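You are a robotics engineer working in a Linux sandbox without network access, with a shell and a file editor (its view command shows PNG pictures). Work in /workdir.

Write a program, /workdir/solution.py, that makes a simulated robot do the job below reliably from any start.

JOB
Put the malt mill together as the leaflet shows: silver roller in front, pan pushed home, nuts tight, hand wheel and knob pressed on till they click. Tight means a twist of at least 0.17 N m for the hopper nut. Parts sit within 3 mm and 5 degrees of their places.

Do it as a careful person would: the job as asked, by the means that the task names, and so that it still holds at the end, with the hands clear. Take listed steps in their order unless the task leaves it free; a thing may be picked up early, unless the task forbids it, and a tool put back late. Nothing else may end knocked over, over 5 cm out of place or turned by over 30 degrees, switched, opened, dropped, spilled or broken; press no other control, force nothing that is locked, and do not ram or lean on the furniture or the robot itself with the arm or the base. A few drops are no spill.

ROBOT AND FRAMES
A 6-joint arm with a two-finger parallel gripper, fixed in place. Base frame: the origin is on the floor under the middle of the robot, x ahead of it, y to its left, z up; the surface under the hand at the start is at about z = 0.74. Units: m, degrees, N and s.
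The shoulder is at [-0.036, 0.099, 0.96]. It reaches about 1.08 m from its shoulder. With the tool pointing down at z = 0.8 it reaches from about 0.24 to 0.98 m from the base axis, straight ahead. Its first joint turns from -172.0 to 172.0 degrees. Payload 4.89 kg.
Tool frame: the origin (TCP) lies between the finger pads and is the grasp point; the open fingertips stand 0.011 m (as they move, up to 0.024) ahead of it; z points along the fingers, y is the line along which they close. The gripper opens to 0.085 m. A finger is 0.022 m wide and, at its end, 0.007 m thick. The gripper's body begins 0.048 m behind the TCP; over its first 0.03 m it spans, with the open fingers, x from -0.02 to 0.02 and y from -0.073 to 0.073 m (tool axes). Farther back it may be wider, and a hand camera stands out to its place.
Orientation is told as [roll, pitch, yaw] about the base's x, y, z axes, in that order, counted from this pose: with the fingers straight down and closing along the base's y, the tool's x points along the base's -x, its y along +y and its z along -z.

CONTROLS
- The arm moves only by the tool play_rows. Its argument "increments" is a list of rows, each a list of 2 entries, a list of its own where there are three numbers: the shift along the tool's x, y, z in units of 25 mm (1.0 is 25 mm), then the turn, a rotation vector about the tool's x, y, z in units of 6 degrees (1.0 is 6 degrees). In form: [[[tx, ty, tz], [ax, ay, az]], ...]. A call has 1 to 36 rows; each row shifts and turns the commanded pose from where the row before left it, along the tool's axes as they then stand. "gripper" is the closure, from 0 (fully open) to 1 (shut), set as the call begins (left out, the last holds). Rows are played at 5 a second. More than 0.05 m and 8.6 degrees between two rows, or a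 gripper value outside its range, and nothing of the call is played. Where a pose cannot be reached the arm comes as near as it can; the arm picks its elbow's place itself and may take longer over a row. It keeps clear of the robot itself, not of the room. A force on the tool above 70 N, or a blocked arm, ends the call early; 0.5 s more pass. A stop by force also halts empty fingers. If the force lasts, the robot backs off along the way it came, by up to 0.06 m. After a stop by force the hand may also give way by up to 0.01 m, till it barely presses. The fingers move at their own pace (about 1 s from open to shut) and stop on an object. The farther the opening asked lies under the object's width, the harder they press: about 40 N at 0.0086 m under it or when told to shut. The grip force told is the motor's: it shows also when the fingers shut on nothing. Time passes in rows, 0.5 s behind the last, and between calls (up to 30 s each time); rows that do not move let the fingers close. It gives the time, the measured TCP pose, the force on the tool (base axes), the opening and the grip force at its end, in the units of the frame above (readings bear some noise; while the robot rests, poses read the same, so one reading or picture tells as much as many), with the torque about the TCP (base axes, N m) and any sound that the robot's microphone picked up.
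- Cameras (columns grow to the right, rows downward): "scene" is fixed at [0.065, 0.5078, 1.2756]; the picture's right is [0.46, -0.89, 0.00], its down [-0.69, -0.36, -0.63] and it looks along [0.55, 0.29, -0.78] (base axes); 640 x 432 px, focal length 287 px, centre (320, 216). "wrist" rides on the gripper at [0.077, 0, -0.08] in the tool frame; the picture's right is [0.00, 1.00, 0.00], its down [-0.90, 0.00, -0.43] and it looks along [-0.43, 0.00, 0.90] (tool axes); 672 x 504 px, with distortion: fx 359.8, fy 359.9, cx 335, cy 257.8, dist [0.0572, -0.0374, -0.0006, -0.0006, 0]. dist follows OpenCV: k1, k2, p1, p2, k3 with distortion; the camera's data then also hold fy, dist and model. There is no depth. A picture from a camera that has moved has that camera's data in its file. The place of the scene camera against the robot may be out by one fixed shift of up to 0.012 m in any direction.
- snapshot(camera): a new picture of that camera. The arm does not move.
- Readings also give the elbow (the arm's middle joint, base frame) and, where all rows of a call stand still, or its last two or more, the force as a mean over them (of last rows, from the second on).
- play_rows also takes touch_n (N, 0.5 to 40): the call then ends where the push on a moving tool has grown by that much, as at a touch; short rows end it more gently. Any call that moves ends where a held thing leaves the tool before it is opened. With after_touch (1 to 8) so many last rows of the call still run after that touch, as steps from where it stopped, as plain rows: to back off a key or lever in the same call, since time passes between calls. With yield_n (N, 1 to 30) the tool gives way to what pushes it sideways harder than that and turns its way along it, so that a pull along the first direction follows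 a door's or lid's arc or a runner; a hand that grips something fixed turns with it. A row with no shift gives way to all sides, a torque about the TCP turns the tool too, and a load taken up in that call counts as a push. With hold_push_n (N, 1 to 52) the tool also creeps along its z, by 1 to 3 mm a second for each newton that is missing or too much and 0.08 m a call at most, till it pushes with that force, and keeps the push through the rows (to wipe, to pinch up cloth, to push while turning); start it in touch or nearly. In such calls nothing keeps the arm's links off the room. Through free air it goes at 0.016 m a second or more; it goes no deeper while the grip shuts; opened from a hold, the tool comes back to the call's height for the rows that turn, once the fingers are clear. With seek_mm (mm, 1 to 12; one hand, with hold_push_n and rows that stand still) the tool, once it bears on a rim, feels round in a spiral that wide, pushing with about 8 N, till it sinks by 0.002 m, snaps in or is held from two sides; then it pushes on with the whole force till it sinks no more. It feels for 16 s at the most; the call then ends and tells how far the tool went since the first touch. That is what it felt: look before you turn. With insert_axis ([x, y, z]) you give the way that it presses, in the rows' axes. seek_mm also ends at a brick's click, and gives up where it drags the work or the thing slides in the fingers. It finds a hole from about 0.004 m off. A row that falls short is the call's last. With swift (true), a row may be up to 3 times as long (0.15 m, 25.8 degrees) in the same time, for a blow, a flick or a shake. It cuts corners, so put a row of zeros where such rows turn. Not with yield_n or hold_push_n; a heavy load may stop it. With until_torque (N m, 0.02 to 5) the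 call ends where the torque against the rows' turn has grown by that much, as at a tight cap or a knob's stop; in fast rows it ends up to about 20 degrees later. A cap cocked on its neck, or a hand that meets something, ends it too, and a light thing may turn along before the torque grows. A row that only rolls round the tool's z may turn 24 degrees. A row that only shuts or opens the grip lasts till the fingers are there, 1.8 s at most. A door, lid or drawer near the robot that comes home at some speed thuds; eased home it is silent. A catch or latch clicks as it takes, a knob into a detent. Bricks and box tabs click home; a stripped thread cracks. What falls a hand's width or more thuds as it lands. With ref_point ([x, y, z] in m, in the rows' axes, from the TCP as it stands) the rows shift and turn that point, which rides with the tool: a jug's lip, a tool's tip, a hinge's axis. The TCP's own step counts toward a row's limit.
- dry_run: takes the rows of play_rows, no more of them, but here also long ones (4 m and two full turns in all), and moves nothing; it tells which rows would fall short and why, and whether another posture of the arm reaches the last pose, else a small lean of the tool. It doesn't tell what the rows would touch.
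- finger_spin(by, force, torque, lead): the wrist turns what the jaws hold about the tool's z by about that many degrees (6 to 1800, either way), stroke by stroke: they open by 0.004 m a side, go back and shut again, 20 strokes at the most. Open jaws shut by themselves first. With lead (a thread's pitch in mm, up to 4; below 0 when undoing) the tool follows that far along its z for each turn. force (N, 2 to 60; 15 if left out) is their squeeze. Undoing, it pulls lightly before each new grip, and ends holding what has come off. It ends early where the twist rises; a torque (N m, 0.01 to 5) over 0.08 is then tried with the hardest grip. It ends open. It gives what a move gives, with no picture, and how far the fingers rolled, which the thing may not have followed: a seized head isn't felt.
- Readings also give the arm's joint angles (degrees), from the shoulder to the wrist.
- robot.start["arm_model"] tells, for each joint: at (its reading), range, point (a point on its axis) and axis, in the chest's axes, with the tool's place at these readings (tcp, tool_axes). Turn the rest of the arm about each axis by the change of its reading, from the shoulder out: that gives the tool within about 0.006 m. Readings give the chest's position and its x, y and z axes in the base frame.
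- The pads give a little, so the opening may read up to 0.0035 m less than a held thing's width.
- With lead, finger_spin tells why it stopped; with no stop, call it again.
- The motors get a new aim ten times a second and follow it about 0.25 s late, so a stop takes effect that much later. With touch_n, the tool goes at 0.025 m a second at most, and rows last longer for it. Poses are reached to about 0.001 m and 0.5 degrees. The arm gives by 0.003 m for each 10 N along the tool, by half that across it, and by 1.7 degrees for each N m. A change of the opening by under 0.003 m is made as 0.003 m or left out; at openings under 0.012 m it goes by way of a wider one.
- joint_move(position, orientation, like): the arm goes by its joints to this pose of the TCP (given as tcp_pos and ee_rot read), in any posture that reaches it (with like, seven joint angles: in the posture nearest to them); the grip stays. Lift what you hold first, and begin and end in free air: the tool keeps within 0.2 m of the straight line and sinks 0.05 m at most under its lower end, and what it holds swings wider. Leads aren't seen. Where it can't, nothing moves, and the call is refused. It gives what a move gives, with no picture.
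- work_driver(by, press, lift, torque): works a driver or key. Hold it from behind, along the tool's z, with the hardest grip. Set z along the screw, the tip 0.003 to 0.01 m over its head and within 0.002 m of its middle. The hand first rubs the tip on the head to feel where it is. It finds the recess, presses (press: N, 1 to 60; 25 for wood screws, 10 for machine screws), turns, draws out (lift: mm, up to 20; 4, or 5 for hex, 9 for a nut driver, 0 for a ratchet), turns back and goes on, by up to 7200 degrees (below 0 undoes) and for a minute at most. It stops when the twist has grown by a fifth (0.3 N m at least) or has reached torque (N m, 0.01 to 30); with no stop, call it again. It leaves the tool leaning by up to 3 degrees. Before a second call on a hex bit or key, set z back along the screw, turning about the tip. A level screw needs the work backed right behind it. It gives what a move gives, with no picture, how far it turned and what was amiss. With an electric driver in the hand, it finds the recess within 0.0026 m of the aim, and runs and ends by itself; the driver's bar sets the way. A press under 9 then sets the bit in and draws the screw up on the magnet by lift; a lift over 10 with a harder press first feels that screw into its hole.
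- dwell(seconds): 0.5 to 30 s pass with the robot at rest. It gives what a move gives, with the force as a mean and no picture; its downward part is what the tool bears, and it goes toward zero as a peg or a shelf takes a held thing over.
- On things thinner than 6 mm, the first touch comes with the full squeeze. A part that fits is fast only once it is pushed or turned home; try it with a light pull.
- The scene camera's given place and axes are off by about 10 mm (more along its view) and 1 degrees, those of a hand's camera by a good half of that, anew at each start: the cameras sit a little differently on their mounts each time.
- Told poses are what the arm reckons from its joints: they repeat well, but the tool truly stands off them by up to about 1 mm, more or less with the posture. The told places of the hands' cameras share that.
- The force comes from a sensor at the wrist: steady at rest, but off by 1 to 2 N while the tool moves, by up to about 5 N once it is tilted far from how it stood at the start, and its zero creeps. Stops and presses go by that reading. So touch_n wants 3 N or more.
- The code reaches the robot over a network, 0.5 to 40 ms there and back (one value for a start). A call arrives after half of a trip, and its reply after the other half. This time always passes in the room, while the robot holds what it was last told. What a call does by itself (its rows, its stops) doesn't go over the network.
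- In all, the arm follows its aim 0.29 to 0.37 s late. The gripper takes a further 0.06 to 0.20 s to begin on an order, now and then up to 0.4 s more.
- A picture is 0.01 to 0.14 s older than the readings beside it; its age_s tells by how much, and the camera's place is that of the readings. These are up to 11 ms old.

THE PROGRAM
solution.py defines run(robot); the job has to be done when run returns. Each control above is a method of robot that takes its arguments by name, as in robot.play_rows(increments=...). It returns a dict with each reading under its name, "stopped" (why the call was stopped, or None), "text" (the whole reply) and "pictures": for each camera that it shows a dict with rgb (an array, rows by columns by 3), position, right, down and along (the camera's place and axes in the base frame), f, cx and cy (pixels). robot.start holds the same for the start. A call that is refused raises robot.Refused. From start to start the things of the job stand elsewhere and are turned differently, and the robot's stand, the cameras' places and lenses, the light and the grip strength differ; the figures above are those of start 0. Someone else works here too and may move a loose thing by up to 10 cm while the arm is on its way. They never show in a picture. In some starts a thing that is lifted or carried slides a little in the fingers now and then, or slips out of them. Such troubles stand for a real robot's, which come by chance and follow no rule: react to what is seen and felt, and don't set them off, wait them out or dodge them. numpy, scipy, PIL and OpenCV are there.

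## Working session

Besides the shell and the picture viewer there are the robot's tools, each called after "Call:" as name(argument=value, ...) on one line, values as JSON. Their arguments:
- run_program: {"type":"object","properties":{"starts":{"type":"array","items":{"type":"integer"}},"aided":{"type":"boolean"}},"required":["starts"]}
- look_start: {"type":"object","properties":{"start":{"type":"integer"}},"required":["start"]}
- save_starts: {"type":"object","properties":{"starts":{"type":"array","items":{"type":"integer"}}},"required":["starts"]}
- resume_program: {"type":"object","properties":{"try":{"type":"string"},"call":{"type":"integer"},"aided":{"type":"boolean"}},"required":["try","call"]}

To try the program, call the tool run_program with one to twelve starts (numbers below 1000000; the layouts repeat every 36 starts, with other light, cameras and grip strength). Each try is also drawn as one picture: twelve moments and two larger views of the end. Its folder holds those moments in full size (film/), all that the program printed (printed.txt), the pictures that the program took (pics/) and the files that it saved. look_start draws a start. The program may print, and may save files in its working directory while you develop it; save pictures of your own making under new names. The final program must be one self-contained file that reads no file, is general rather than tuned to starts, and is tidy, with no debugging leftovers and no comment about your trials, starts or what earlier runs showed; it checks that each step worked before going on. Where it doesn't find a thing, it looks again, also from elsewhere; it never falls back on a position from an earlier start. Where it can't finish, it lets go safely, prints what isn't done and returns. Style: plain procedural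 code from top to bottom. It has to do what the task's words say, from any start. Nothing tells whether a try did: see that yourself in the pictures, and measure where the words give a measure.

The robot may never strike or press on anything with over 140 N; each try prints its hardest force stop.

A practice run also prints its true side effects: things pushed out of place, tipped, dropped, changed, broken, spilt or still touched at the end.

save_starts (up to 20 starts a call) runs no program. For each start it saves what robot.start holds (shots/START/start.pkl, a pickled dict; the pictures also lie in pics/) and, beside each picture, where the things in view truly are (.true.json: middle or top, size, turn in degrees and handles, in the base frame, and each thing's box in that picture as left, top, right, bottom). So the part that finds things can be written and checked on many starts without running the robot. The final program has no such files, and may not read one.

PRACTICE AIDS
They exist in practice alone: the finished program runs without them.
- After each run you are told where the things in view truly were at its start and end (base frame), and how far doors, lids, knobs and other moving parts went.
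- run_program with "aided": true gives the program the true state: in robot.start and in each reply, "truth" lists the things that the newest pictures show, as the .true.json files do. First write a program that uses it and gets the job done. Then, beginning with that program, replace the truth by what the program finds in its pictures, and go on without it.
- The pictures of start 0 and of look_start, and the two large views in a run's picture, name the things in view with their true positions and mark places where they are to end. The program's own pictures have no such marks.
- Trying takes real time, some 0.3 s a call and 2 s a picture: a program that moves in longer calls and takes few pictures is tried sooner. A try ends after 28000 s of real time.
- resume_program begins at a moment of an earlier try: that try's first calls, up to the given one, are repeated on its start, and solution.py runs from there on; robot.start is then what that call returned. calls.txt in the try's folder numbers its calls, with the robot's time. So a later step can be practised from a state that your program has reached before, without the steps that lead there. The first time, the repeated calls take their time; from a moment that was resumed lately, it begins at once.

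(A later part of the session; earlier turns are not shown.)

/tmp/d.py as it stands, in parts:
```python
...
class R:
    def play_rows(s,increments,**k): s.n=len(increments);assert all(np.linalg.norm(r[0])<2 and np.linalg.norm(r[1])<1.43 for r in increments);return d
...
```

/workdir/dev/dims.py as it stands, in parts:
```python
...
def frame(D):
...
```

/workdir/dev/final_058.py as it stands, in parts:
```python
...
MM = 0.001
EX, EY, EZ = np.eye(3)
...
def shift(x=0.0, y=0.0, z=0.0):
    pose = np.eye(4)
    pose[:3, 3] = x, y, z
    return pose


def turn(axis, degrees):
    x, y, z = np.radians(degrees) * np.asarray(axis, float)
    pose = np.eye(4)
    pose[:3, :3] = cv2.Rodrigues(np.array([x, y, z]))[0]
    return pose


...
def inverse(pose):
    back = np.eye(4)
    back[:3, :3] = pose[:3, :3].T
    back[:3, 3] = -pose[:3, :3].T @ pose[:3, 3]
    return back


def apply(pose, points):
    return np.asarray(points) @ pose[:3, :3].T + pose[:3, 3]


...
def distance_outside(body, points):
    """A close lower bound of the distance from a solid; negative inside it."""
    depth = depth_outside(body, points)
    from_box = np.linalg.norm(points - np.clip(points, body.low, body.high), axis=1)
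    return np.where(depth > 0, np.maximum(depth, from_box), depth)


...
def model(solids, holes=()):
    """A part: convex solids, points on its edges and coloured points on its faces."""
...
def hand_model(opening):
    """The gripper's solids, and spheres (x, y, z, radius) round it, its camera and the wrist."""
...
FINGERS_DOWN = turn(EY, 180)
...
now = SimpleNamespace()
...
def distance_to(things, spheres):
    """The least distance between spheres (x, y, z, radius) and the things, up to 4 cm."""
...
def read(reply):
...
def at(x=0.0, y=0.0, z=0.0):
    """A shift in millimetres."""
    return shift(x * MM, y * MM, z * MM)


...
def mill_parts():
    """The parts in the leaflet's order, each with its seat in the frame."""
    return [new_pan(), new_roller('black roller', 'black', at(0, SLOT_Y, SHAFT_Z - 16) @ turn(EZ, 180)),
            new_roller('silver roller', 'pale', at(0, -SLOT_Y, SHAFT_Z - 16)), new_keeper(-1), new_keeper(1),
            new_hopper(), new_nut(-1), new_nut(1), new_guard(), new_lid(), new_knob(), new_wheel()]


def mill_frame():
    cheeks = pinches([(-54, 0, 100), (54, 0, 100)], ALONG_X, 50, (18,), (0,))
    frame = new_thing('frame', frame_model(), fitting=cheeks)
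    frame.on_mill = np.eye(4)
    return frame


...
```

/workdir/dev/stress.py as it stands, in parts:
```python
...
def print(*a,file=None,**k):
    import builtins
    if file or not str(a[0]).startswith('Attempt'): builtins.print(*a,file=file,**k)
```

Call:
run_program(starts=[965628,947643,796543,723908,616251,496309,77971,277826,681338,831684,905660,64965])

```text
start 965628: the program ran to its end; ended at 1219 s after 604 calls; force stops 0; side effects: none; picture: runs/060_start965628/film.png
truly, at the start (base frame, m): mill frame middle [0.434, 0.632, 0.808], turned 132.0 degrees; grist pan middle [0.172, 0.571, 0.761], turned -66.0 degrees; drive roller middle [0.59, 0.418, 0.762], turned -161.0 degrees; idle roller middle [0.661, 0.466, 0.762], turned -161.0 degrees; bearing keeper middle [0.409, 0.417, 0.755], turned -35.0 degrees; bearing keeper middle [0.45, 0.372, 0.755], turned 142.0 degrees; malt hopper middle [0.312, 0.882, 0.777], turned -107.0 degrees; finger guard middle [0.085, 0.678, 0.751], turned 65.0 degrees; hopper lid middle [0.029, 0.952, 0.753], turned -166.0 degrees; hopper nut middle [0.244, 0.493, 0.752], turned 148.0 degrees; hopper nut middle [0.314, 0.597, 0.752], turned -80.0 degrees; hand wheel middle [0.494, 0.232, 0.76], turned 112.0 degrees; roller knob middle [0.167, 0.801, 0.753], turned -26.0 degrees
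truly, at the end (base frame, m): mill frame middle [0.455, 0.571, 0.808], turned -34.0 degrees; grist pan middle [0.446, 0.559, 0.773], turned -34.0 degrees; drive roller middle [0.455, 0.551, 0.825], turned 56.0 degrees; idle roller middle [0.456, 0.59, 0.825], turned -124.0 degrees; bearing keeper middle [0.508, 0.535, 0.846], turned -34.0 degrees; bearing keeper middle [0.402, 0.607, 0.846], turned 146.0 degrees; malt hopper middle [0.455, 0.572, 0.898], turned -34.0 degrees; hopper lid middle [0.455, 0.572, 0.942], turned 146.0 degrees; hopper nut middle [0.508, 0.535, 0.877], turned -151.0 degrees; hopper nut middle [0.402, 0.607, 0.877], turned 172.0 degrees; hand wheel middle [0.532, 0.499, 0.825], turned 57.0 degrees; roller knob middle [0.384, 0.639, 0.825], turned 56.0 degrees
The mill is assembled.

start 947643: the program ran to its end; ended at 1698 s after 809 calls; force stops 0; side effects: none; picture: runs/060_start947643/film.png
truly, at the start (base frame, m): mill frame middle [0.454, 0.622, 0.808], turned -40.0 degrees; grist pan middle [0.24, 0.627, 0.761], turned -54.0 degrees; drive roller middle [0.603, 0.403, 0.762], turned -118.0 degrees; idle roller middle [0.621, 0.486, 0.762], turned -118.0 degrees; bearing keeper middle [0.385, 0.316, 0.755], turned -117.0 degrees; bearing keeper middle [0.299, 0.518, 0.755], turned 61.0 degrees; malt hopper middle [0.326, 0.776, 0.777], turned 148.0 degrees; finger guard middle [0.168, 0.724, 0.751], turned -160.0 degrees; hopper lid middle [-0.051, 0.805, 0.753], turned -121.0 degrees; hopper nut middle [0.256, 0.443, 0.752], turned 155.0 degrees; hopper nut middle [0.314, 0.377, 0.752], turned 78.0 degrees; hand wheel middle [0.554, 0.283, 0.76], turned -42.0 degrees; roller knob middle [0.117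, 0.805, 0.753], turned 165.0 degrees
truly, at the end (base frame, m): mill frame middle [0.454, 0.622, 0.808], turned -40.0 degrees; grist pan middle [0.443, 0.611, 0.773], turned -40.0 degrees; drive roller middle [0.451, 0.603, 0.825], turned 50.0 degrees; idle roller middle [0.456, 0.642, 0.825], turned -130.0 degrees; bearing keeper middle [0.503, 0.582, 0.846], turned 140.0 degrees; bearing keeper middle [0.404, 0.664, 0.846], turned 140.0 degrees; malt hopper middle [0.453, 0.623, 0.898], turned 140.0 degrees; hopper lid middle [0.453, 0.623, 0.942], turned 141.0 degrees; hopper nut middle [0.503, 0.581, 0.877], turned -152.0 degrees; hopper nut middle [0.404, 0.663, 0.877], turned -34.0 degrees; hand wheel middle [0.523, 0.543, 0.825], turned 50.0 degrees; roller knob middle [0.389, 0.697, 0.825], turned -130.0 degrees
Attempt 1 with the keeper: the arm was stopped on its way: stopped in row 27: the held thing left the tool; the commanded pose is now the measured one.
Attempt 2 with the keeper: the fingers met something on their way to the keeper.
Attempt 3 with the keeper: the fingers met something on their way to the keeper.
Attempt 4 with the keeper: the fingers met something on their way to the keeper.
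Attempt 5 with the keeper: the fingers met something on their way to the keeper.
Attempt 6 with the keeper: the fingers met something on their way to the keeper.
Attempt 7 with the keeper: the fingers met something on their way to the keeper.
Attempt 8 with the keeper: the fingers met something on their way to the keeper.
Attempt 1 with the guard: the guard slipped out of the fingers.
Attempt 1 with the lid: the arm was stopped on its way: stopped in row 31: the held thing left the tool; the commanded pose is now the measured one.
The mill is assembled.

start 796543: the program ran to its end; ended at 1437 s after 683 calls; force stops 0; side effects: none; picture: runs/060_start796543/film.png
truly, at the start (base frame, m): mill frame middle [0.437, 0.584, 0.808], turned 120.0 degrees; grist pan middle [0.189, 0.523, 0.761], turned -17.0 degrees; drive roller middle [0.599, 0.333, 0.762], turned -134.0 degrees; idle roller middle [0.639, 0.408, 0.762], turned -134.0 degrees; bearing keeper middle [0.379, 0.264, 0.755], turned -110.0 degrees; bearing keeper middle [0.282, 0.495, 0.755], turned -37.0 degrees; malt hopper middle [0.35, 0.85, 0.777], turned 17.0 degrees; finger guard middle [0.244, 0.717, 0.751], turned 48.0 degrees; hopper lid middle [0.137, 0.793, 0.753], turned -71.0 degrees; hopper nut middle [0.235, 0.423, 0.752], turned 134.0 degrees; hopper nut middle [0.274, 0.394, 0.752], turned 101.0 degrees; hand wheel middle [0.563, 0.172, 0.76], turned 50.0 degrees; roller knob middle [0.081, 0.704, 0.753], turned 143.0 degrees; roller rest middle [0.619, 0.37, 0.745], turned -44.0 degrees
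truly, at the end (base frame, m): mill frame middle [0.438, 0.585, 0.808], turned -33.0 degrees; grist pan middle [0.429, 0.572, 0.773], turned -33.0 degrees; drive roller middle [0.438, 0.565, 0.825], turned 57.0 degrees; idle roller middle [0.438, 0.604, 0.825], turned -123.0 degrees; bearing keeper middle [0.384, 0.62, 0.846], turned -33.0 degrees; bearing keeper middle [0.491, 0.55, 0.846], turned -33.0 degrees; malt hopper middle [0.439, 0.585, 0.898], turned -33.0 degrees; hopper lid middle [0.439, 0.585, 0.942], turned -33.0 degrees; hopper nut middle [0.492, 0.55, 0.877], turned 58.0 degrees; hopper nut middle [0.384, 0.62, 0.877], turned 31.0 degrees; hand wheel middle [0.516, 0.514, 0.825], turned 57.0 degrees; roller knob middle [0.365, 0.651, 0.825], turned 57.0 degrees
Attempt 1 with the nut: the arm was stopped on its way: stopped in row 5: the held thing left the tool; the commanded pose is now the measured one.
Attempt 2 with the nut: the arm was stopped on its way: stopped in row 10: the held thing left the tool; the commanded pose is now the measured one.
Attempt 1 with the hand wheel: the hand wheel slipped out of the fingers.
The mill is assembled.

start 723908: the program ran to its end; ended at 1103 s after 525 calls; force stops 0; side effects: none; picture: runs/060_start723908/film.png
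truly, at the start (base frame, m): mill frame middle [0.488, 0.583, 0.808], turned 57.0 degrees; grist pan middle [0.313, 0.641, 0.761], turned 132.0 degrees; drive roller middle [0.643, 0.384, 0.762], turned -158.0 degrees; idle roller middle [0.71, 0.436, 0.762], turned -158.0 degrees; bearing keeper middle [0.302, 0.394, 0.755], turned -164.0 degrees; bearing keeper middle [0.469, 0.339, 0.755], turned -173.0 degrees; malt hopper middle [0.36, 0.857, 0.777], turned 94.0 degrees; finger guard middle [0.209, 0.725, 0.751], turned 39.0 degrees; hopper lid middle [0.037, 0.787, 0.753], turned 103.0 degrees; hopper nut middle [0.278, 0.539, 0.752], turned -156.0 degrees; hopper nut middle [0.393, 0.399, 0.752], turned 54.0 degrees; hand wheel middle [0.73, 0.234, 0.76], turned -54.0 degrees; roller knob middle [0.124, 0.711, 0.753], turned 49.0 degrees
truly, at the end (base frame, m): mill frame middle [0.468, 0.563, 0.808], turned -36.0 degrees; grist pan middle [0.46, 0.55, 0.773], turned -35.0 degrees; drive roller middle [0.467, 0.543, 0.825], turned 54.0 degrees; idle roller middle [0.469, 0.582, 0.825], turned -126.0 degrees; bearing keeper middle [0.417, 0.6, 0.846], turned 145.0 degrees; bearing keeper middle [0.521, 0.526, 0.846], turned 145.0 degrees; malt hopper middle [0.469, 0.563, 0.898], turned 145.0 degrees; hopper lid middle [0.469, 0.562, 0.942], turned -36.0 degrees; hopper nut middle [0.52, 0.526, 0.877], turned -98.0 degrees; hopper nut middle [0.416, 0.6, 0.877], turned -40.0 degrees; hand wheel middle [0.543, 0.489, 0.825], turned -126.0 degrees; roller knob middle [0.399, 0.632, 0.825], turned 54.0 degrees
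The mill is assembled.

start 616251: the program ran to its end; ended at 1121 s after 561 calls; force stops 0; side effects: none; picture: runs/060_start616251/film.png
truly, at the start (base frame, m): mill frame middle [0.47, 0.543, 0.808], turned -98.0 degrees; grist pan middle [0.218, 0.564, 0.761], turned 153.0 degrees; drive roller middle [0.596, 0.328, 0.762], turned -160.0 degrees; idle roller middle [0.666, 0.377, 0.762], turned -160.0 degrees; bearing keeper middle [0.395, 0.372, 0.755], turned 49.0 degrees; bearing keeper middle [0.325, 0.348, 0.755], turned 57.0 degrees; malt hopper middle [0.3, 0.782, 0.777], turned -149.0 degrees; finger guard middle [0.091, 0.623, 0.751], turned 44.0 degrees; hopper lid middle [0.111, 0.737, 0.753], turned -65.0 degrees; hopper nut middle [0.263, 0.499, 0.752], turned 159.0 degrees; hopper nut middle [0.296, 0.45, 0.752], turned 154.0 degrees; hand wheel middle [0.45, 0.27, 0.76], turned 166.0 degrees; roller knob middle [0.196, 0.883, 0.753], turned -122.0 degrees; roller rest middle [0.631, 0.353, 0.745], turned -70.0 degrees
truly, at the end (base frame, m): mill frame middle [0.471, 0.543, 0.808], turned -37.0 degrees; grist pan middle [0.462, 0.531, 0.773], turned -37.0 degrees; drive roller middle [0.47, 0.524, 0.825], turned 53.0 degrees; idle roller middle [0.473, 0.562, 0.825], turned -127.0 degrees; bearing keeper middle [0.522, 0.505, 0.846], turned 143.0 degrees; bearing keeper middle [0.42, 0.581, 0.846], turned 143.0 degrees; malt hopper middle [0.471, 0.543, 0.898], turned 143.0 degrees; hopper lid middle [0.472, 0.543, 0.942], turned -37.0 degrees; hopper nut middle [0.42, 0.581, 0.877], turned 30.0 degrees; hopper nut middle [0.522, 0.505, 0.877], turned -143.0 degrees; hand wheel middle [0.545, 0.468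, 0.825], turned 54.0 degrees; roller knob middle [0.404, 0.615, 0.825], turned -127.0 degrees
Attempt 1 with the keeper: the keeper is not between the fingers.
The mill is assembled.

start 496309: the program ran to its end; ended at 1172 s after 580 calls; force stops 0; side effects: none; picture: runs/060_start496309/film.png
truly, at the start (base frame, m): mill frame middle [0.467, 0.639, 0.808], turned -58.0 degrees; grist pan middle [0.29, 0.625, 0.761], turned -135.0 degrees; drive roller middle [0.726, 0.357, 0.762], turned -158.0 degrees; idle roller middle [0.793, 0.409, 0.762], turned -158.0 degrees; bearing keeper middle [0.691, 0.635, 0.755], turned 172.0 degrees; bearing keeper middle [0.637, 0.494, 0.755], turned 82.0 degrees; malt hopper middle [0.464, 0.906, 0.777], turned -51.0 degrees; finger guard middle [0.276, 0.803, 0.751], turned -48.0 degrees; hopper lid middle [0.082, 0.866, 0.753], turned 102.0 degrees; hopper nut middle [0.411, 0.501, 0.752], turned 150.0 degrees; hopper nut middle [0.529, 0.395, 0.752], turned -128.0 degrees; hand wheel middle [0.577, 0.304, 0.76], turned 31.0 degrees; roller knob middle [0.212, 0.836, 0.753], turned 136.0 degrees
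truly, at the end (base frame, m): mill frame middle [0.466, 0.638, 0.808], turned -48.0 degrees; grist pan middle [0.454, 0.629, 0.773], turned -48.0 degrees; drive roller middle [0.461, 0.619, 0.825], turned 43.0 degrees; idle roller middle [0.472, 0.657, 0.825], turned -138.0 degrees; bearing keeper middle [0.509, 0.591, 0.846], turned 132.0 degrees; bearing keeper middle [0.424, 0.686, 0.846], turned -48.0 degrees; malt hopper middle [0.467, 0.638, 0.898], turned -48.0 degrees; hopper lid middle [0.466, 0.638, 0.942], turned 132.0 degrees; hopper nut middle [0.51, 0.591, 0.877], turned -152.0 degrees; hopper nut middle [0.423, 0.685, 0.877], turned 124.0 degrees; hand wheel middle [0.525, 0.55, 0.825], turned 43.0 degrees; roller knob middle [0.414, 0.721, 0.825], turned -138.0 degrees
Attempt 1 with the keeper: the keeper is not between the fingers.
The mill is assembled.

start 77971: the program ran to its end; ended at 1081 s after 542 calls; force stops 0; side effects: none; picture: runs/060_start77971/film.png
truly, at the start (base frame, m): mill frame middle [0.504, 0.512, 0.808], turned -133.0 degrees; grist pan middle [0.287, 0.563, 0.761], turned -1.0 degrees; drive roller middle [0.703, 0.333, 0.762], turned -156.0 degrees; idle roller middle [0.768, 0.388, 0.762], turned -156.0 degrees; bearing keeper middle [0.426, 0.32, 0.755], turned -159.0 degrees; bearing keeper middle [0.565, 0.39, 0.755], turned -13.0 degrees; malt hopper middle [0.392, 0.765, 0.777], turned 6.0 degrees; finger guard middle [0.262, 0.885, 0.751], turned 30.0 degrees; hopper lid middle [0.193, 0.653, 0.753], turned 159.0 degrees; hopper nut middle [0.402, 0.611, 0.752], turned 125.0 degrees; hopper nut middle [0.35, 0.467, 0.752], turned 136.0 degrees; hand wheel middle [0.596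, 0.249, 0.76], turned -18.0 degrees; roller knob middle [0.18, 0.805, 0.753], turned 116.0 degrees; roller rest middle [0.735, 0.361, 0.745], turned -66.0 degrees
truly, at the end (base frame, m): mill frame middle [0.486, 0.512, 0.808], turned -40.0 degrees; grist pan middle [0.475, 0.501, 0.773], turned -40.0 degrees; drive roller middle [0.483, 0.492, 0.825], turned 50.0 degrees; idle roller middle [0.488, 0.531, 0.825], turned -130.0 degrees; bearing keeper middle [0.437, 0.553, 0.846], turned 140.0 degrees; bearing keeper middle [0.535, 0.471, 0.846], turned -40.0 degrees; malt hopper middle [0.486, 0.512, 0.898], turned -40.0 degrees; hopper lid middle [0.486, 0.512, 0.942], turned 140.0 degrees; hopper nut middle [0.437, 0.553, 0.877], turned 65.0 degrees; hopper nut middle [0.535, 0.471, 0.877], turned -157.0 degrees; hand wheel middle [0.555, 0.432, 0.825], turned 55.0 degrees; roller knob middle [0.422, 0.587, 0.825], turned 50.0 degrees
The mill is assembled.

start 277826: the program ran to its end; ended at 963 s after 506 calls; force stops 0; side effects: none; picture: runs/060_start277826/film.png
truly, at the start (base frame, m): mill frame middle [0.528, 0.554, 0.808], turned -136.0 degrees; grist pan middle [0.244, 0.504, 0.761], turned -50.0 degrees; drive roller middle [0.668, 0.374, 0.762], turned -136.0 degrees; idle roller middle [0.711, 0.447, 0.762], turned -136.0 degrees; bearing keeper middle [0.4, 0.451, 0.755], turned 82.0 degrees; bearing keeper middle [0.37, 0.545, 0.755], turned -132.0 degrees; malt hopper middle [0.361, 0.757, 0.777], turned 0.0 degrees; finger guard middle [0.178, 0.774, 0.751], turned 114.0 degrees; hopper lid middle [0.006, 0.851, 0.753], turned -28.0 degrees; hopper nut middle [0.329, 0.615, 0.752], turned -127.0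 degrees; hopper nut middle [0.346, 0.375, 0.752], turned 100.0 degrees; hand wheel middle [0.572, 0.22, 0.76], turned -58.0 degrees; roller knob middle [0.073, 0.722, 0.753], turned 82.0 degrees
truly, at the end (base frame, m): mill frame middle [0.528, 0.575, 0.808], turned -39.0 degrees; grist pan middle [0.519, 0.563, 0.773], turned -39.0 degrees; drive roller middle [0.526, 0.556, 0.825], turned 51.0 degrees; idle roller middle [0.53, 0.594, 0.825], turned -129.0 degrees; bearing keeper middle [0.578, 0.535, 0.846], turned 141.0 degrees; bearing keeper middle [0.479, 0.616, 0.846], turned -39.0 degrees; malt hopper middle [0.529, 0.575, 0.898], turned -39.0 degrees; hopper lid middle [0.529, 0.576, 0.942], turned -39.0 degrees; hopper nut middle [0.479, 0.616, 0.877], turned 107.0 degrees; hopper nut middle [0.578, 0.535, 0.877], turned 171.0 degrees; hand wheel middle [0.599, 0.497, 0.825], turned 51.0 degrees; roller knob middle [0.463, 0.649, 0.825], turned 51.0 degrees
The mill is assembled.

start 681338: the program ran to its end; ended at 1534 s after 715 calls; force stops 0; side effects: none; picture: runs/060_start681338/film.png
truly, at the start (base frame, m): mill frame middle [0.494, 0.644, 0.808], turned 33.0 degrees; grist pan middle [0.262, 0.676, 0.761], turned -164.0 degrees; drive roller middle [0.663, 0.386, 0.762], turned -108.0 degrees; idle roller middle [0.667, 0.471, 0.762], turned -108.0 degrees; bearing keeper middle [0.457, 0.303, 0.755], turned 131.0 degrees; bearing keeper middle [0.522, 0.472, 0.755], turned -2.0 degrees; malt hopper middle [0.365, 0.878, 0.777], turned -154.0 degrees; finger guard middle [0.053, 0.741, 0.751], turned 170.0 degrees; hopper lid middle [0.088, 0.957, 0.753], turned -53.0 degrees; hopper nut middle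 [0.285, 0.543, 0.752], turned 163.0 degrees; hopper nut middle [0.397, 0.454, 0.752], turned 73.0 degrees; hand wheel middle [0.559, 0.302, 0.76], turned 133.0 degrees; roller knob middle [0.102, 0.814, 0.753], turned 73.0 degrees
truly, at the end (base frame, m): mill frame middle [0.433, 0.605, 0.808], turned -32.0 degrees; grist pan middle [0.426, 0.592, 0.773], turned -32.0 degrees; drive roller middle [0.434, 0.586, 0.825], turned 59.0 degrees; idle roller middle [0.433, 0.624, 0.825], turned -122.0 degrees; bearing keeper middle [0.487, 0.572, 0.846], turned 148.0 degrees; bearing keeper middle [0.379, 0.639, 0.846], turned -31.0 degrees; malt hopper middle [0.434, 0.605, 0.898], turned 148.0 degrees; hopper lid middle [0.434, 0.606, 0.942], turned -31.0 degrees; hopper nut middle [0.488, 0.572, 0.877], turned -145.0 degrees; hopper nut middle [0.379, 0.638, 0.877], turned -31.0 degrees; hand wheel middle [0.514, 0.537, 0.825], turned 59.0 degrees; roller knob middle [0.359, 0.67, 0.825], turned -122.0 degrees
Attempt 1 with the hopper: the arm was stopped on its way: stopped in row 13: the held thing left the tool; the commanded pose is now the measured one.
Attempt 2 with the hopper: the arm was stopped on its way: stopped in row 4: the held thing left the tool; the commanded pose is now the measured one.
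Attempt 1 with the lid: the lid is not between the fingers.
Attempt 1 with the hand wheel: the hand wheel slipped out of the fingers.
Attempt 2 with the hand wheel: the arm was stopped on its way: stopped in row 6: the held thing left the tool; the commanded pose is now the measured one.
The mill is assembled.

start 831684: the program ran to its end; ended at 1060 s after 541 calls; force stops 0; side effects: none; picture: runs/060_start831684/film.png
truly, at the start (base frame, m): mill frame middle [0.487, 0.627, 0.808], turned 126.0 degrees; grist pan middle [0.229, 0.644, 0.761], turned 91.0 degrees; drive roller middle [0.611, 0.448, 0.762], turned -142.0 degrees; idle roller middle [0.661, 0.517, 0.762], turned -142.0 degrees; bearing keeper middle [0.442, 0.421, 0.755], turned -165.0 degrees; bearing keeper middle [0.536, 0.383, 0.755], turned 40.0 degrees; malt hopper middle [0.378, 0.854, 0.777], turned 134.0 degrees; finger guard middle [0.103, 0.689, 0.751], turned 117.0 degrees; hopper lid middle [0.082, 0.861, 0.753], turned 48.0 degrees; hopper nut middle [0.372, 0.567, 0.752], turned 177.0 degrees; hopper nut middle [0.324, 0.491, 0.752], turned -122.0 degrees; hand wheel middle [0.601, 0.252, 0.76], turned -176.0 degrees; roller knob middle [0.217, 0.976, 0.753], turned 3.0 degrees; roller rest middle [0.636, 0.483, 0.745], turned -52.0 degrees
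truly, at the end (base frame, m): mill frame middle [0.487, 0.627, 0.808], turned -34.0 degrees; grist pan middle [0.478, 0.615, 0.773], turned -34.0 degrees; drive roller middle [0.487, 0.608, 0.825], turned 56.0 degrees; idle roller middle [0.487, 0.647, 0.825], turned -124.0 degrees; bearing keeper middle [0.434, 0.664, 0.846], turned 146.0 degrees; bearing keeper middle [0.541, 0.591, 0.846], turned 146.0 degrees; malt hopper middle [0.487, 0.627, 0.898], turned 146.0 degrees; hopper lid middle [0.487, 0.627, 0.942], turned -34.0 degrees; hopper nut middle [0.54, 0.592, 0.877], turned -121.0 degrees; hopper nut middle [0.434, 0.663, 0.877], turned 133.0 degrees; hand wheel middle [0.564, 0.556, 0.825], turned -125.0 degrees; roller knob middle [0.416, 0.695, 0.825], turned 56.0 degrees
The mill is assembled.

start 905660: the program ran to its end; ended at 1040 s after 546 calls; force stops 0; side effects: none; picture: runs/060_start905660/film.png
truly, at the start (base frame, m): mill frame middle [0.489, 0.54, 0.808], turned 51.0 degrees; grist pan middle [0.244, 0.533, 0.761], turned -50.0 degrees; drive roller middle [0.687, 0.344, 0.762], turned -117.0 degrees; idle roller middle [0.704, 0.427, 0.762], turned -117.0 degrees; bearing keeper middle [0.432, 0.282, 0.755], turned 174.0 degrees; bearing keeper middle [0.482, 0.337, 0.755], turned -147.0 degrees; malt hopper middle [0.413, 0.866, 0.777], turned 81.0 degrees; finger guard middle [0.151, 0.606, 0.751], turned 96.0 degrees; hopper lid middle [0.218, 0.769, 0.753], turned -119.0 degrees; hopper nut middle [0.348, 0.47, 0.752], turned 169.0 degrees; hopper nut middle [0.36, 0.399, 0.752], turned 80.0 degrees; hand wheel middle [0.674, 0.193, 0.76], turned -43.0 degrees; roller knob middle [0.142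, 0.891, 0.753], turned -32.0 degrees
truly, at the end (base frame, m): mill frame middle [0.488, 0.54, 0.808], turned -38.0 degrees; grist pan middle [0.48, 0.527, 0.773], turned -38.0 degrees; drive roller middle [0.486, 0.52, 0.825], turned 52.0 degrees; idle roller middle [0.49, 0.559, 0.825], turned -128.0 degrees; bearing keeper middle [0.438, 0.579, 0.846], turned 142.0 degrees; bearing keeper middle [0.538, 0.501, 0.846], turned -38.0 degrees; malt hopper middle [0.489, 0.54, 0.898], turned -38.0 degrees; hopper lid middle [0.489, 0.541, 0.942], turned 142.0 degrees; hopper nut middle [0.539, 0.5, 0.877], turned -115.0 degrees; hopper nut middle [0.438, 0.579, 0.877], turned -26.0 degrees; hand wheel middle [0.56, 0.463, 0.825], turned -128.0 degrees; roller knob middle [0.422, 0.613, 0.825], turned -128.0 degrees
The mill is assembled.

start 64965: the program ran to its end; ended at 1371 s after 665 calls; force stops 0; side effects: none; picture: runs/060_start64965/film.png
truly, at the start (base frame, m): mill frame middle [0.522, 0.679, 0.808], turned -54.0 degrees; grist pan middle [0.327, 0.636, 0.761], turned -29.0 degrees; drive roller middle [0.713, 0.37, 0.762], turned -119.0 degrees; idle roller middle [0.733, 0.452, 0.762], turned -119.0 degrees; bearing keeper middle [0.218, 0.574, 0.755], turned -135.0 degrees; bearing keeper middle [0.419, 0.594, 0.755], turned -123.0 degrees; malt hopper middle [0.455, 0.918, 0.777], turned -66.0 degrees; finger guard middle [0.096, 0.929, 0.751], turned 22.0 degrees; hopper lid middle [0.209, 0.816, 0.753], turned -56.0 degrees; hopper nut middle [0.367, 0.523, 0.752], turned 120.0 degrees; hopper nut middle [0.396, 0.456, 0.752], turned 96.0 degrees; hand wheel middle [0.636, 0.286, 0.76], turned 57.0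 degrees; roller knob middle [0.376, 0.83, 0.753], turned 0.0 degrees
truly, at the end (base frame, m): mill frame middle [0.542, 0.539, 0.808], turned -27.0 degrees; grist pan middle [0.535, 0.525, 0.773], turned -27.0 degrees; drive roller middle [0.544, 0.519, 0.825], turned 63.0 degrees; idle roller middle [0.54, 0.558, 0.825], turned -117.0 degrees; bearing keeper middle [0.485, 0.567, 0.846], turned -27.0 degrees; bearing keeper middle [0.599, 0.51, 0.846], turned -27.0 degrees; malt hopper middle [0.543, 0.539, 0.898], turned -27.0 degrees; hopper lid middle [0.543, 0.538, 0.942], turned -27.0 degrees; hopper nut middle [0.599, 0.51, 0.877], turned -171.0 degrees; hopper nut middle [0.485, 0.568, 0.877], turned -6.0 degrees; hand wheel middle [0.627, 0.477, 0.825], turned -119.0 degrees; roller knob middle [0.463, 0.598, 0.825], turned -117.0 degrees
Attempt 1 with the keeper: the arm was stopped on its way: stopped in row 4: the held thing left the tool; the commanded pose is now the measured one.
Attempt 2 with the keeper: the arm was stopped on its way: stopped in row 10: the held thing left the tool; the commanded pose is now the measured one.
The mill is assembled.
```

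```bash
cd /workdir && ls runs/060_start947643/pics | grep png | tr '\n' ' ' | cut -c1-2500; echo; sed -n '95,330p' runs/060_start947643/calls.txt | awk '{printf "%s:%s%s ", $1,int($2),substr($4,1,1)}'; cat dev/res.py | head -60; cat dev/show.py | head -50
```

```text
000_scene.png 000_wrist.png 003_wrist.png 006_wrist.png 008_wrist.png 011_wrist.png 013_wrist.png 016_wrist.png 018_wrist.png 021_wrist.png 023_wrist.png 026_wrist.png 028_wrist.png 031_wrist.png 034_wrist.png 036_wrist.png 039_wrist.png 042_wrist.png 047_wrist.png 050_wrist.png 053_wrist.png 066_wrist.png 070_wrist.png 072_wrist.png 075_wrist.png 078_wrist.png 085_wrist.png 088_wrist.png 091_wrist.png 101_wrist.png 104_wrist.png 108_wrist.png 111_wrist.png 114_wrist.png 122_wrist.png 124_wrist.png 130_wrist.png 133_wrist.png 136_wrist.png 145_wrist.png 147_wrist.png 154_wrist.png 157_wrist.png 163_wrist.png 165_wrist.png 167_wrist.png 169_wrist.png 172_wrist.png 174_wrist.png 176_wrist.png 180_wrist.png 194_wrist.png 196_wrist.png 198_wrist.png 200_wrist.png 203_wrist.png 205_wrist.png 207_wrist.png 211_wrist.png 223_wrist.png 225_wrist.png 227_wrist.png 229_wrist.png 232_wrist.png 234_wrist.png 236_wrist.png 239_wrist.png 251_wrist.png 253_wrist.png 256_wrist.png 258_wrist.png 260_wrist.png 262_wrist.png 264_wrist.png 268_wrist.png 282_wrist.png 285_wrist.png 287_wrist.png 289_wrist.png 291_wrist.png 293_wrist.png 295_wrist.png 299_wrist.png 307_wrist.png 309_wrist.png 311_wrist.png 313_wrist.png 316_wrist.png 318_wrist.png 320_wrist.png 323_wrist.png 337_wrist.png 339_wrist.png 341_wrist.png 343_wrist.png 345_wrist.png 348_wrist.png 350_wrist.png 353_wrist.png 368_wrist.png 370_wrist.png 372_wrist.png 374_wrist.png 376_wrist.png 378_wrist.png 380_wrist.png 384_wrist.png 392_wrist.png 396_wrist.png 405_wrist.png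 408_wrist.png 410_wrist.png 412_wrist.png 414_wrist.png 416_wrist.png 418_wrist.png 422_wrist.png 425_wrist.png 427_wrist.png 435_wrist.png 437_wrist.png 440_wrist.png 443_wrist.png 445_wrist.png 450_wrist.png 452_wrist.png 458_wrist.png 461_wrist.png 463_wrist.png 597_wrist.png 599_wrist.png 604_wrist.png 607_wrist.png 609_wrist.png 732_wrist.png 735_wrist.png 740_wrist.png 743_wrist.png 747_wrist.png 749_wrist.png 751_wrist.png 753_wrist.png 755_wrist.png 757_wrist.png 759_wrist.png 761_wrist.png 764_wrist.png 767_wrist.png 770_wrist.png 779_wrist.png 781_wrist.png 785_wrist.png 788_wrist.png 793_wrist.png 795_wrist.png 797_wrist.png 799_wrist.png 801_wrist.png 803_wrist.png 805_wrist.png 807_wrist.png 812_wrist.png 815_wrist.png 817_wrist.png 824_wrist.png 826_wrist.png 829_wrist.png 832_wrist.png 835_wrist.png 843_wrist.png 845_wrist.png 849_wrist.png 852_wrist.png 854_wrist.png 862_wrist.png 865_wrist.png 866_wrist.png 

95:212p 96:215p 97:217p 98:218p 99:218s 100:223p 101:223s 102:225p 103:226p 104:227p 105:230p 106:230s 107:231p 108:233p 109:233s 110:239p 111:239s 112:240p 113:241p 114:242p 115:243p 116:251p 117:253p 118:254p 119:254s 120:259p 121:259s 122:261p 123:262p 124:263p 125:264p 126:267p 127:267s 128:268p 129:270p 130:270s 131:276p 132:280p 133:282p 134:284p 135:284s 136:287p 137:287s 138:291p 139:291s 140:294p 141:294s 142:307p 143:307s 144:311p 145:311s 146:314p 147:314s 148:326p 149:328p 150:328s 151:330p 152:331p 153:334p 154:335p 155:336p 156:337p 157:338p 158:339p 159:343p 160:351p 161:352p 162:353p 163:353s 164:357p 165:357s 166:360p 167:360s 168:364p 169:364s 170:380p 171:380s 172:383p 173:383s 174:387p 175:387s 176:399p 177:401p 178:401s 179:403p 180:404p 181:405p 182:406p 183:409p 184:410p 185:411p 186:414p 187:422p 188:424p 189:424s 190:428p 191:428s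 192:431p 193:431s 194:434p 195:435s 196:448p 197:448s 198:451p 199:451s 200:455p 201:455s 202:467p 203:469p 204:469s 205:471p 206:472p 207:475p 208:476p 209:477p 210:478p 211:482p 212:490p 213:491p 214:492p 215:492s 216:496p 217:496s 218:499p 219:499s 220:503p 221:503s 222:517p 223:517s 224:520p 225:520s 226:524p 227:524s 228:536p 229:537p 230:537s 231:539p 232:540p 233:541p 234:544p 235:545p 236:546p 237:547p 238:548p 239:550p 240:553p 241:561p 242:562p 243:564p 244:564s 245:567p 246:567s 247:571p 248:571s 249:574p 250:574s 251:586p 252:586s 253:589p 254:589s 255:593p 256:593s 257:605p 258:607p 259:607s 260:608p 261:611p 262:612p 263:615p 264:624p 265:625p 266:626p 267:626s 268:630p 269:630s 270:633p 271:633s 272:636p 273:636s 274:649p 275:649s 276:652p 277:652s 278:655p 279:655s 280:668p 281:669p 282:669s 283:671p 284:672p 285:675p 286:676p 287:677p 288:678p 289:679p 290:681p 291:684p 292:692p 293:693p 294:695p 295:695s 296:698p 297:698s 298:702p 299:702s 300:705p 301:705s 302:717p 303:717s 304:720p 305:720s 306:723p 307:723s 308:736p 309:737p 310:737s 311:739p 312:740p 313:741p 314:742p 315:745p 316:746p 317:747p 318:748p 319:749p 320:753p 321:761p 322:762p 323:763p 324:763s 325:767p 326:767s 327:770p 328:770s 329:774p 330:774s 
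CASES={218:('043_start2014/state_79.pkl',97,1,True),1342:('043_start2016/state_490.pkl',490,1,False),249:('043_start2016/state_102.pkl',102,2,False)}
def run(robot):
    robot=_Rob(robot)
    path,n,count,lost=CASES[round(robot.start['time_s'])]
    _restore(robot,'/workdir/runs/'+path); robot.n=n; now.aim=now.tool
    todo=[p for p in now.parts if p.on_mill is None][:count]
    try:
        if lost: search(todo[0])
        for p in todo: persist(mount_part,p)
    except Failed as e: print('Stopped',e)
    withdraw()
# usage: show.py run call1 call2 ... [-n names] : draws believed models over views
exec(open('/workdir/dev/load.py').read())
import argparse
ap=argparse.ArgumentParser();ap.add_argument('run');ap.add_argument('k',nargs='+',type=int);ap.add_argument('-n',default='');ap.add_argument('-s',type=float,default=1);ap.add_argument('-c',type=int,default=2);ap.add_argument('--crop',default='');ap.add_argument('--raw',action='store_true');ap.add_argument('-g',type=float,default=1.2)
a=ap.parse_args()
V=runviews(a.run);ims=[]
for k in a.k:
    v=getview(V,k)
    items=[(t.model,t.pose) for t in now.things if t.pose is not None and (not a.n or t.name in a.n.split(',')) and t is not now.held]
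    if now.held: items.append((now.held.model,now.tool@now.in_hand))
    im=draw(v,[] if a.raw else items,s=a.s,full=True,others=in_the_way(),gain=a.g)
    if a.crop:
        x0,y0,x1,y1=[int(int(x)*a.s) for x in a.crop.split(',')];im=im[y0:y1,x0:x1].copy()
    cv2.putText(im,str(v.d['calls']),(5,20),0,.7,(0,255,255),2);ims.append(im)
cv2.imwrite('/workdir/dev/v.png',mont(ims,min(a.c,len(ims))))
```

```bash
cd /workdir && python3 - <<'E'
import cv2, numpy as np
ks=[169,174,176,180,211,239,268,323,353,384,392,405]
ims=[]
for k in ks:
    im=cv2.imread('runs/060_start947643/pics/%03d_wrist.png'%k)
    im=cv2.resize(im,(448,336),interpolation=cv2.INTER_AREA); im=np.clip(im*1.25,0,255).astype(np.uint8)
    cv2.putText(im,str(k),(5,20),0,.7,(0,255,255),2); ims.append(im)
cv2.imwrite('dev/v.png',np.vstack([np.hstack(ims[i:i+3]) for i in range(0,12,3)]))
E
```

```text
(no output)
```

View /workdir/dev/v.png

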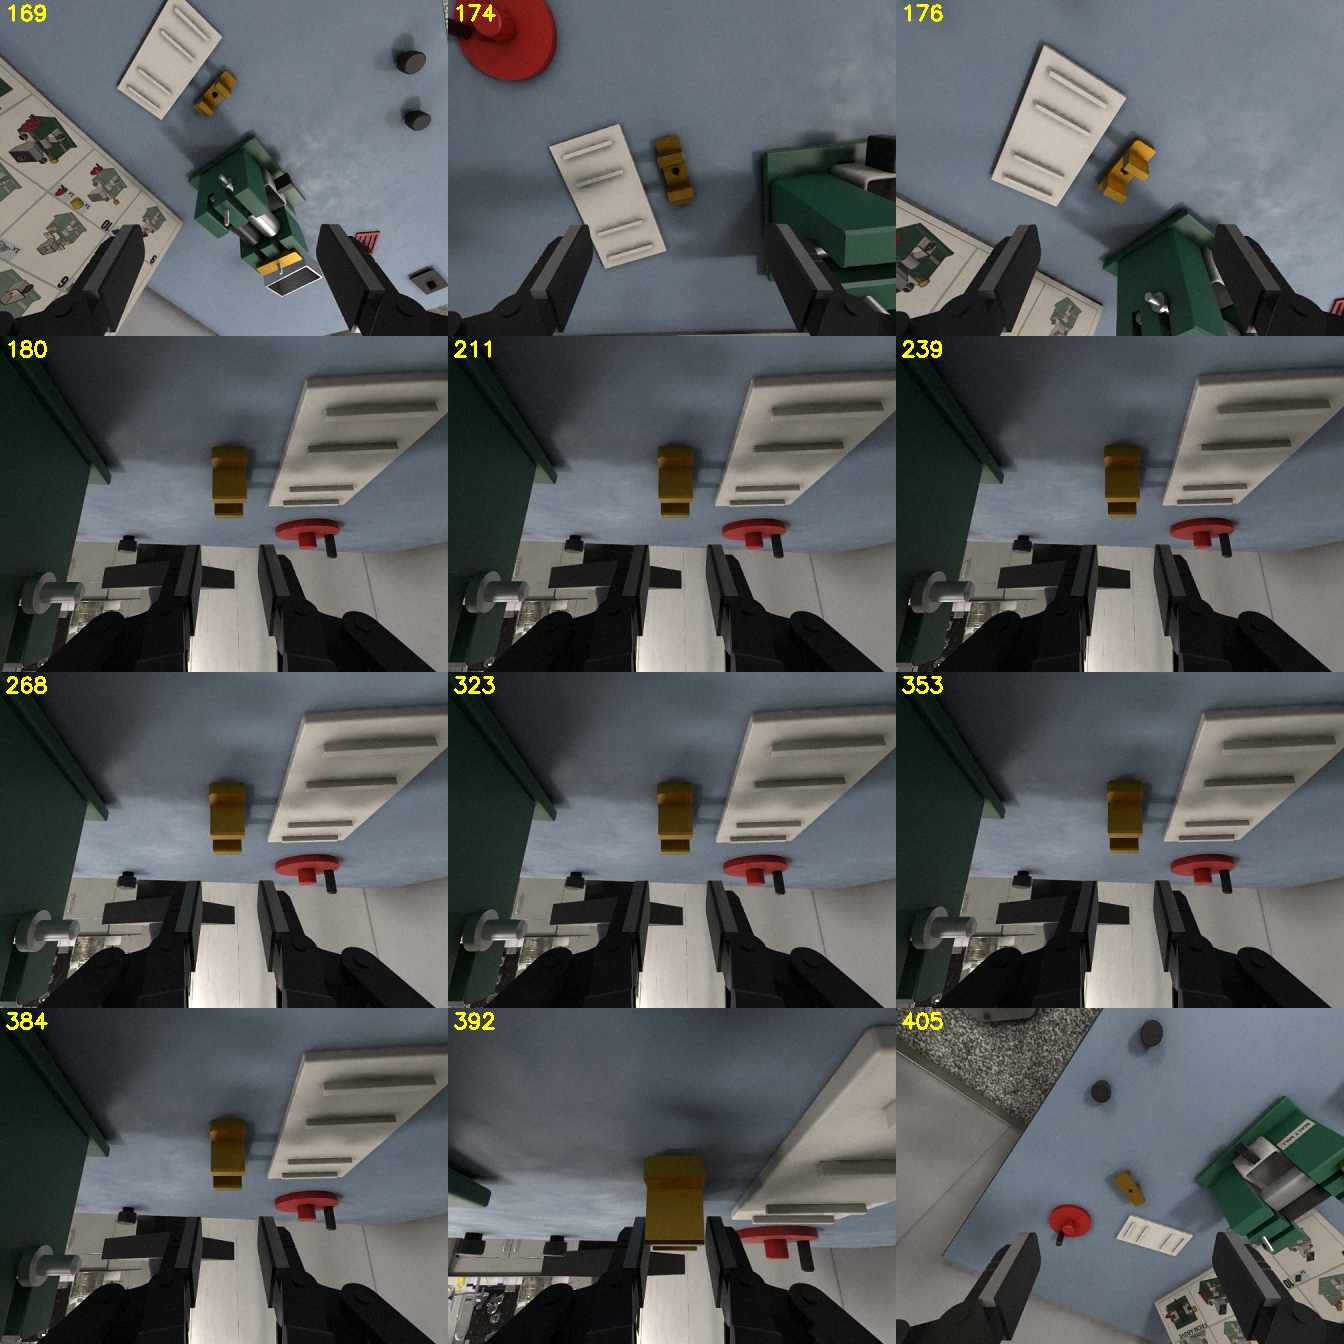

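```bash
cd /workdir && sed -n '330,372p' runs/060_start947643/calls.txt | awk '{printf "%s:%s%s ", $1,$2,substr($4,1,1)}'; cat > solution.py <<'E'
import numpy as np
from scipy.spatial.transform import Rotation as R
def show(tag,r):
    print(tag,np.round(np.array(r['tcp_pos'])*1000,1).tolist(),r['ee_rot'],'F',r['force'],'T',r['torque'],r.get('stopped'))
def run(robot):
    show('start',robot.start); print(robot.start.get('joint angles'), robot.start.get('grip_width'))
    z=[[0,0,0],[0,0,0]]
    show('rest',robot.play_rows(increments=[z,z,z]))
    for k in range(14):
        r=robot.play_rows(increments=[[[0,0,3/25],[0,0,0]],z,z,z])
        show(3*(k+1),r)
        if np.linalg.norm(r['force'])>25: break
    robot.snapshot(camera='scene'); robot.snapshot(camera='wrist')
E
```

```text
330:774.2s 331:786.5p 332:786.5s 333:789.8p 334:789.8s 335:793.1p 336:793.1s 337:805.3p 338:807.1p 339:807.1s 340:809.0p 341:810.0p 342:812.6p 343:813.7p 344:815.0p 345:816.2p 346:817.0p 347:817.0s 348:818.3p 349:820.4p 350:821.4p 351:821.4s 352:830.3p 353:831.9p 354:837.1p 355:838.3p 356:839.5p 357:841.1p 358:845.9p 359:847.5p 360:847.5s 361:850.8p 362:850.8s 363:854.2p 364:854.2s 365:866.8p 366:866.8s 367:870.0p 368:870.0s 369:873.5p 370:873.5s 371:880.7p 372:880.7s 
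```

Call:
resume_program(try="060_start947643", call=152)

```text
start 947643: the program ran to its end; ended at 353 s after 17 calls; force stops 0; side effects: mm drive is still touched; picture: runs/061_start947643/film.png
truly, at the start (base frame, m): mill frame middle [0.454, 0.622, 0.808], turned -40.0 degrees; grist pan middle [0.24, 0.627, 0.761], turned -54.0 degrees; drive roller middle [0.603, 0.403, 0.762], turned -118.0 degrees; idle roller middle [0.621, 0.486, 0.762], turned -118.0 degrees; bearing keeper middle [0.385, 0.316, 0.755], turned -117.0 degrees; bearing keeper middle [0.299, 0.518, 0.755], turned 61.0 degrees; malt hopper middle [0.326, 0.776, 0.777], turned 148.0 degrees; finger guard middle [0.168, 0.724, 0.751], turned -160.0 degrees; hopper lid middle [-0.051, 0.805, 0.753], turned -121.0 degrees; hopper nut middle [0.256, 0.443, 0.752], turned 155.0 degrees; hopper nut middle [0.314, 0.377, 0.752], turned 78.0 degrees; hand wheel middle [0.554, 0.283, 0.76], turned -42.0 degrees; roller knob middle [0.117, 0.805, 0.753], turned 165.0 degrees
truly, at the end (base frame, m): mill frame middle [0.454, 0.622, 0.808], turned -40.0 degrees; grist pan middle [0.443, 0.612, 0.773], turned -40.0 degrees; drive roller middle [0.451, 0.603, 0.825], turned 50.0 degrees; idle roller middle [0.455, 0.642, 0.825], turned -130.0 degrees; bearing keeper middle [0.544, 0.469, 0.755], turned -31.0 degrees; bearing keeper middle [0.404, 0.664, 0.846], turned 141.0 degrees; malt hopper middle [0.326, 0.776, 0.777], turned 148.0 degrees; finger guard middle [0.168, 0.724, 0.751], turned -160.0 degrees; hopper lid middle [-0.051, 0.805, 0.753], turned -121.0 degrees; hopper nut middle [0.256, 0.443, 0.752], turned 155.0 degrees; hopper nut middle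 [0.314, 0.377, 0.752], turned 78.0 degrees; hand wheel middle [0.554, 0.283, 0.76], turned -42.0 degrees; roller knob middle [0.117, 0.805, 0.753], turned 165.0 degrees; roller rest middle [0.612, 0.444, 0.745], turned -28.0 degrees; mill leaflet middle [0.775, 0.656, 0.873], turned -44.0 degrees
start [558.3, 491.2, 804.6] [0.1, -44.4, -121.5] F [0.0, 0.2, 1.2] T [0.08, -0.06, 0.07] None
[38.4, 68.5, 0.0, 31.9, 57.8, 104.0, 165.4] 0.0308
rest [558.3, 491.2, 804.5] [0.1, -44.4, -121.5] F [0.2, 0.2, 1.2] T [0.09, -0.03, 0.05] None
3 [557.1, 489.4, 802.4] [0.1, -44.4, -121.5] F [-0.3, 0.5, 1.7] T [0.09, -0.12, 0.12] None
6 [556.2, 487.5, 800.8] [0.1, -44.4, -121.5] F [0.0, 0.3, 0.9] T [0.06, -0.04, 0.07] None
9 [555.3, 485.9, 798.8] [0.1, -44.4, -121.5] F [0.2, -0.4, 1.1] T [0.13, -0.04, 0.04] None
12 [554.4, 484.0, 796.5] [0.1, -44.4, -121.5] F [0.4, 0.0, 1.6] T [0.16, -0.04, 0.03] None
15 [552.6, 482.3, 794.4] [0.1, -44.4, -121.5] F [0.3, 0.1, 1.5] T [0.13, -0.04, 0.04] None
18 [551.5, 480.5, 792.3] [0.1, -44.4, -121.5] F [0.1, -0.4, 2.0] T [0.22, -0.08, 0.03] None
21 [550.7, 478.6, 790.2] [0.1, -44.4, -121.5] F [0.1, 0.9, 1.9] T [0.1, -0.08, 0.09] None
24 [549.4, 476.5, 787.9] [0.1, -44.4, -121.5] F [-0.3, -0.2, 1.5] T [0.17, -0.11, 0.08] None
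27 [548.9, 474.8, 785.8] [0.0, -44.4, -121.5] F [0.2, -0.3, 2.1] T [0.2, -0.07, 0.06] None
30 [548.1, 473.5, 784.9] [-0.3, -44.4, -121.6] F [2.4, 0.1, 2.9] T [0.26, 0.07, -0.13] None
33 [547.6, 471.8, 782.6] [-0.7, -44.3, -121.6] F [4.5, 0.5, 4.5] T [0.36, 0.22, -0.32] None
36 [546.9, 469.4, 780.8] [-0.8, -44.4, -121.8] F [6.1, 1.5, 5.5] T [0.37, 0.29, -0.43] None
39 [546.0, 467.6, 778.1] [-1.0, -44.3, -121.8] F [7.3, 0.7, 5.2] T [0.35, 0.34, -0.49] None
42 [544.4, 464.8, 775.4] [-0.6, -44.5, -121.8] F [5.5, -1.5, 2.4] T [0.26, 0.18, -0.32] None
```

```bash
cd /workdir && cp dev/final_058.py solution.py && cat > /tmp/c.py <<'E'
exec(open('/workdir/dev/final_058.py').read())
now.frame, now.parts = mill_frame(), mill_parts()
F=shift(0.454,0.622,0.74)@turn(EZ,-40); now.frame.pose=F
things=[now.frame]
for p in now.parts[:4]:
    p.pose=F@p.seats[0]; things.append(p)
def tool(p,r):
    t=shift(*np.array(p)*MM); t[:3,:3]=Rotation.from_euler('xyz',r,degrees=True).as_matrix(); return t@FINGERS_DOWN
T0=tool([558.3,491.2,804.5],[0.1,-44.4,-121.5])
h=hand_model(31)
rl=now.parts[2]
pts=np.vstack([rl.model.edge,rl.model.face]+[b.corners for b in rl.model.solids])
for d in range(0,46,3):
    T=T0@at(z=d)
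    sp=np.c_[apply(T,h.spheres[:,:3]),h.spheres[:,3]]
    loc=apply(inverse(T)@rl.pose,pts)
    D=np.array([distance_outside(b,loc) for b in h.solids]); k,i=np.unravel_index(D.argmin(),D.shape)
    print(d,'skin %.1f'%(distance_to(things,sp)/MM),'solid %.1f'%(D.min()/MM),k,np.round(loc[i]/MM,1))
print([ (np.round(b.low/MM),np.round(b.high/MM)) for b in h.solids[2:6]])
E
python3 /tmp/c.py; ls runs/061_start947643/pics runs/061_start947643/film
```

```text
0 skin 7.1 solid 9.1 5 [  4.9 -62.6 -37.1]
3 skin 7.4 solid 7.7 5 [  4.9 -62.6 -40.1]
6 skin 7.7 solid 6.3 5 [  4.9 -62.6 -43.1]
9 skin 6.8 solid 4.8 5 [  4.9 -62.6 -46.1]
12 skin 6.0 solid 3.4 5 [  4.9 -62.6 -49.1]
15 skin 4.5 solid 2.0 5 [  4.9 -62.6 -52.1]
18 skin 3.9 solid 0.6 5 [  4.9 -62.6 -55.1]
21 skin 3.9 solid -0.9 5 [  4.9 -62.6 -58.1]
24 skin 3.6 solid -2.3 5 [  4.9 -62.6 -61.1]
27 skin 3.4 solid -3.7 5 [  4.9 -62.6 -64.1]
30 skin 2.5 solid -5.2 5 [  4.9 -62.6 -67.1]
33 skin -0.2 solid -6.6 5 [  4.9 -62.6 -70.1]
36 skin -1.8 solid -7.1 5 [  4.9 -62.6 -73.1]
39 skin -0.4 solid -6.9 5 [  4.9 -62.6 -76.1]
42 skin 2.2 solid -6.6 5 [  4.9 -62.6 -79.1]
45 skin 3.2 solid -6.4 5 [  5.5 -62.5 -82. ]
[(array([-11., -28., -15.]), array([ 11., -16.,  23.])), (array([-14., -46., -34.]), array([ 14., -18.,  -7.])), (array([-20., -30., -78.]), array([ 20.,  -7., -18.])), (array([-12., -70., -92.]), array([ 12., -30., -27.]))]
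runs/061_start947643/film:
00_0s.png
01_20s.png
02_45s.png
03_76s.png
04_100s.png
05_122s.png
06_150s.png
07_185s.png
08_227s.png
09_267s.png
10_327s.png
11_353s.png

runs/061_start947643/pics:
200_scene.json
200_scene.png
201_wrist.json
201_wrist.png
```

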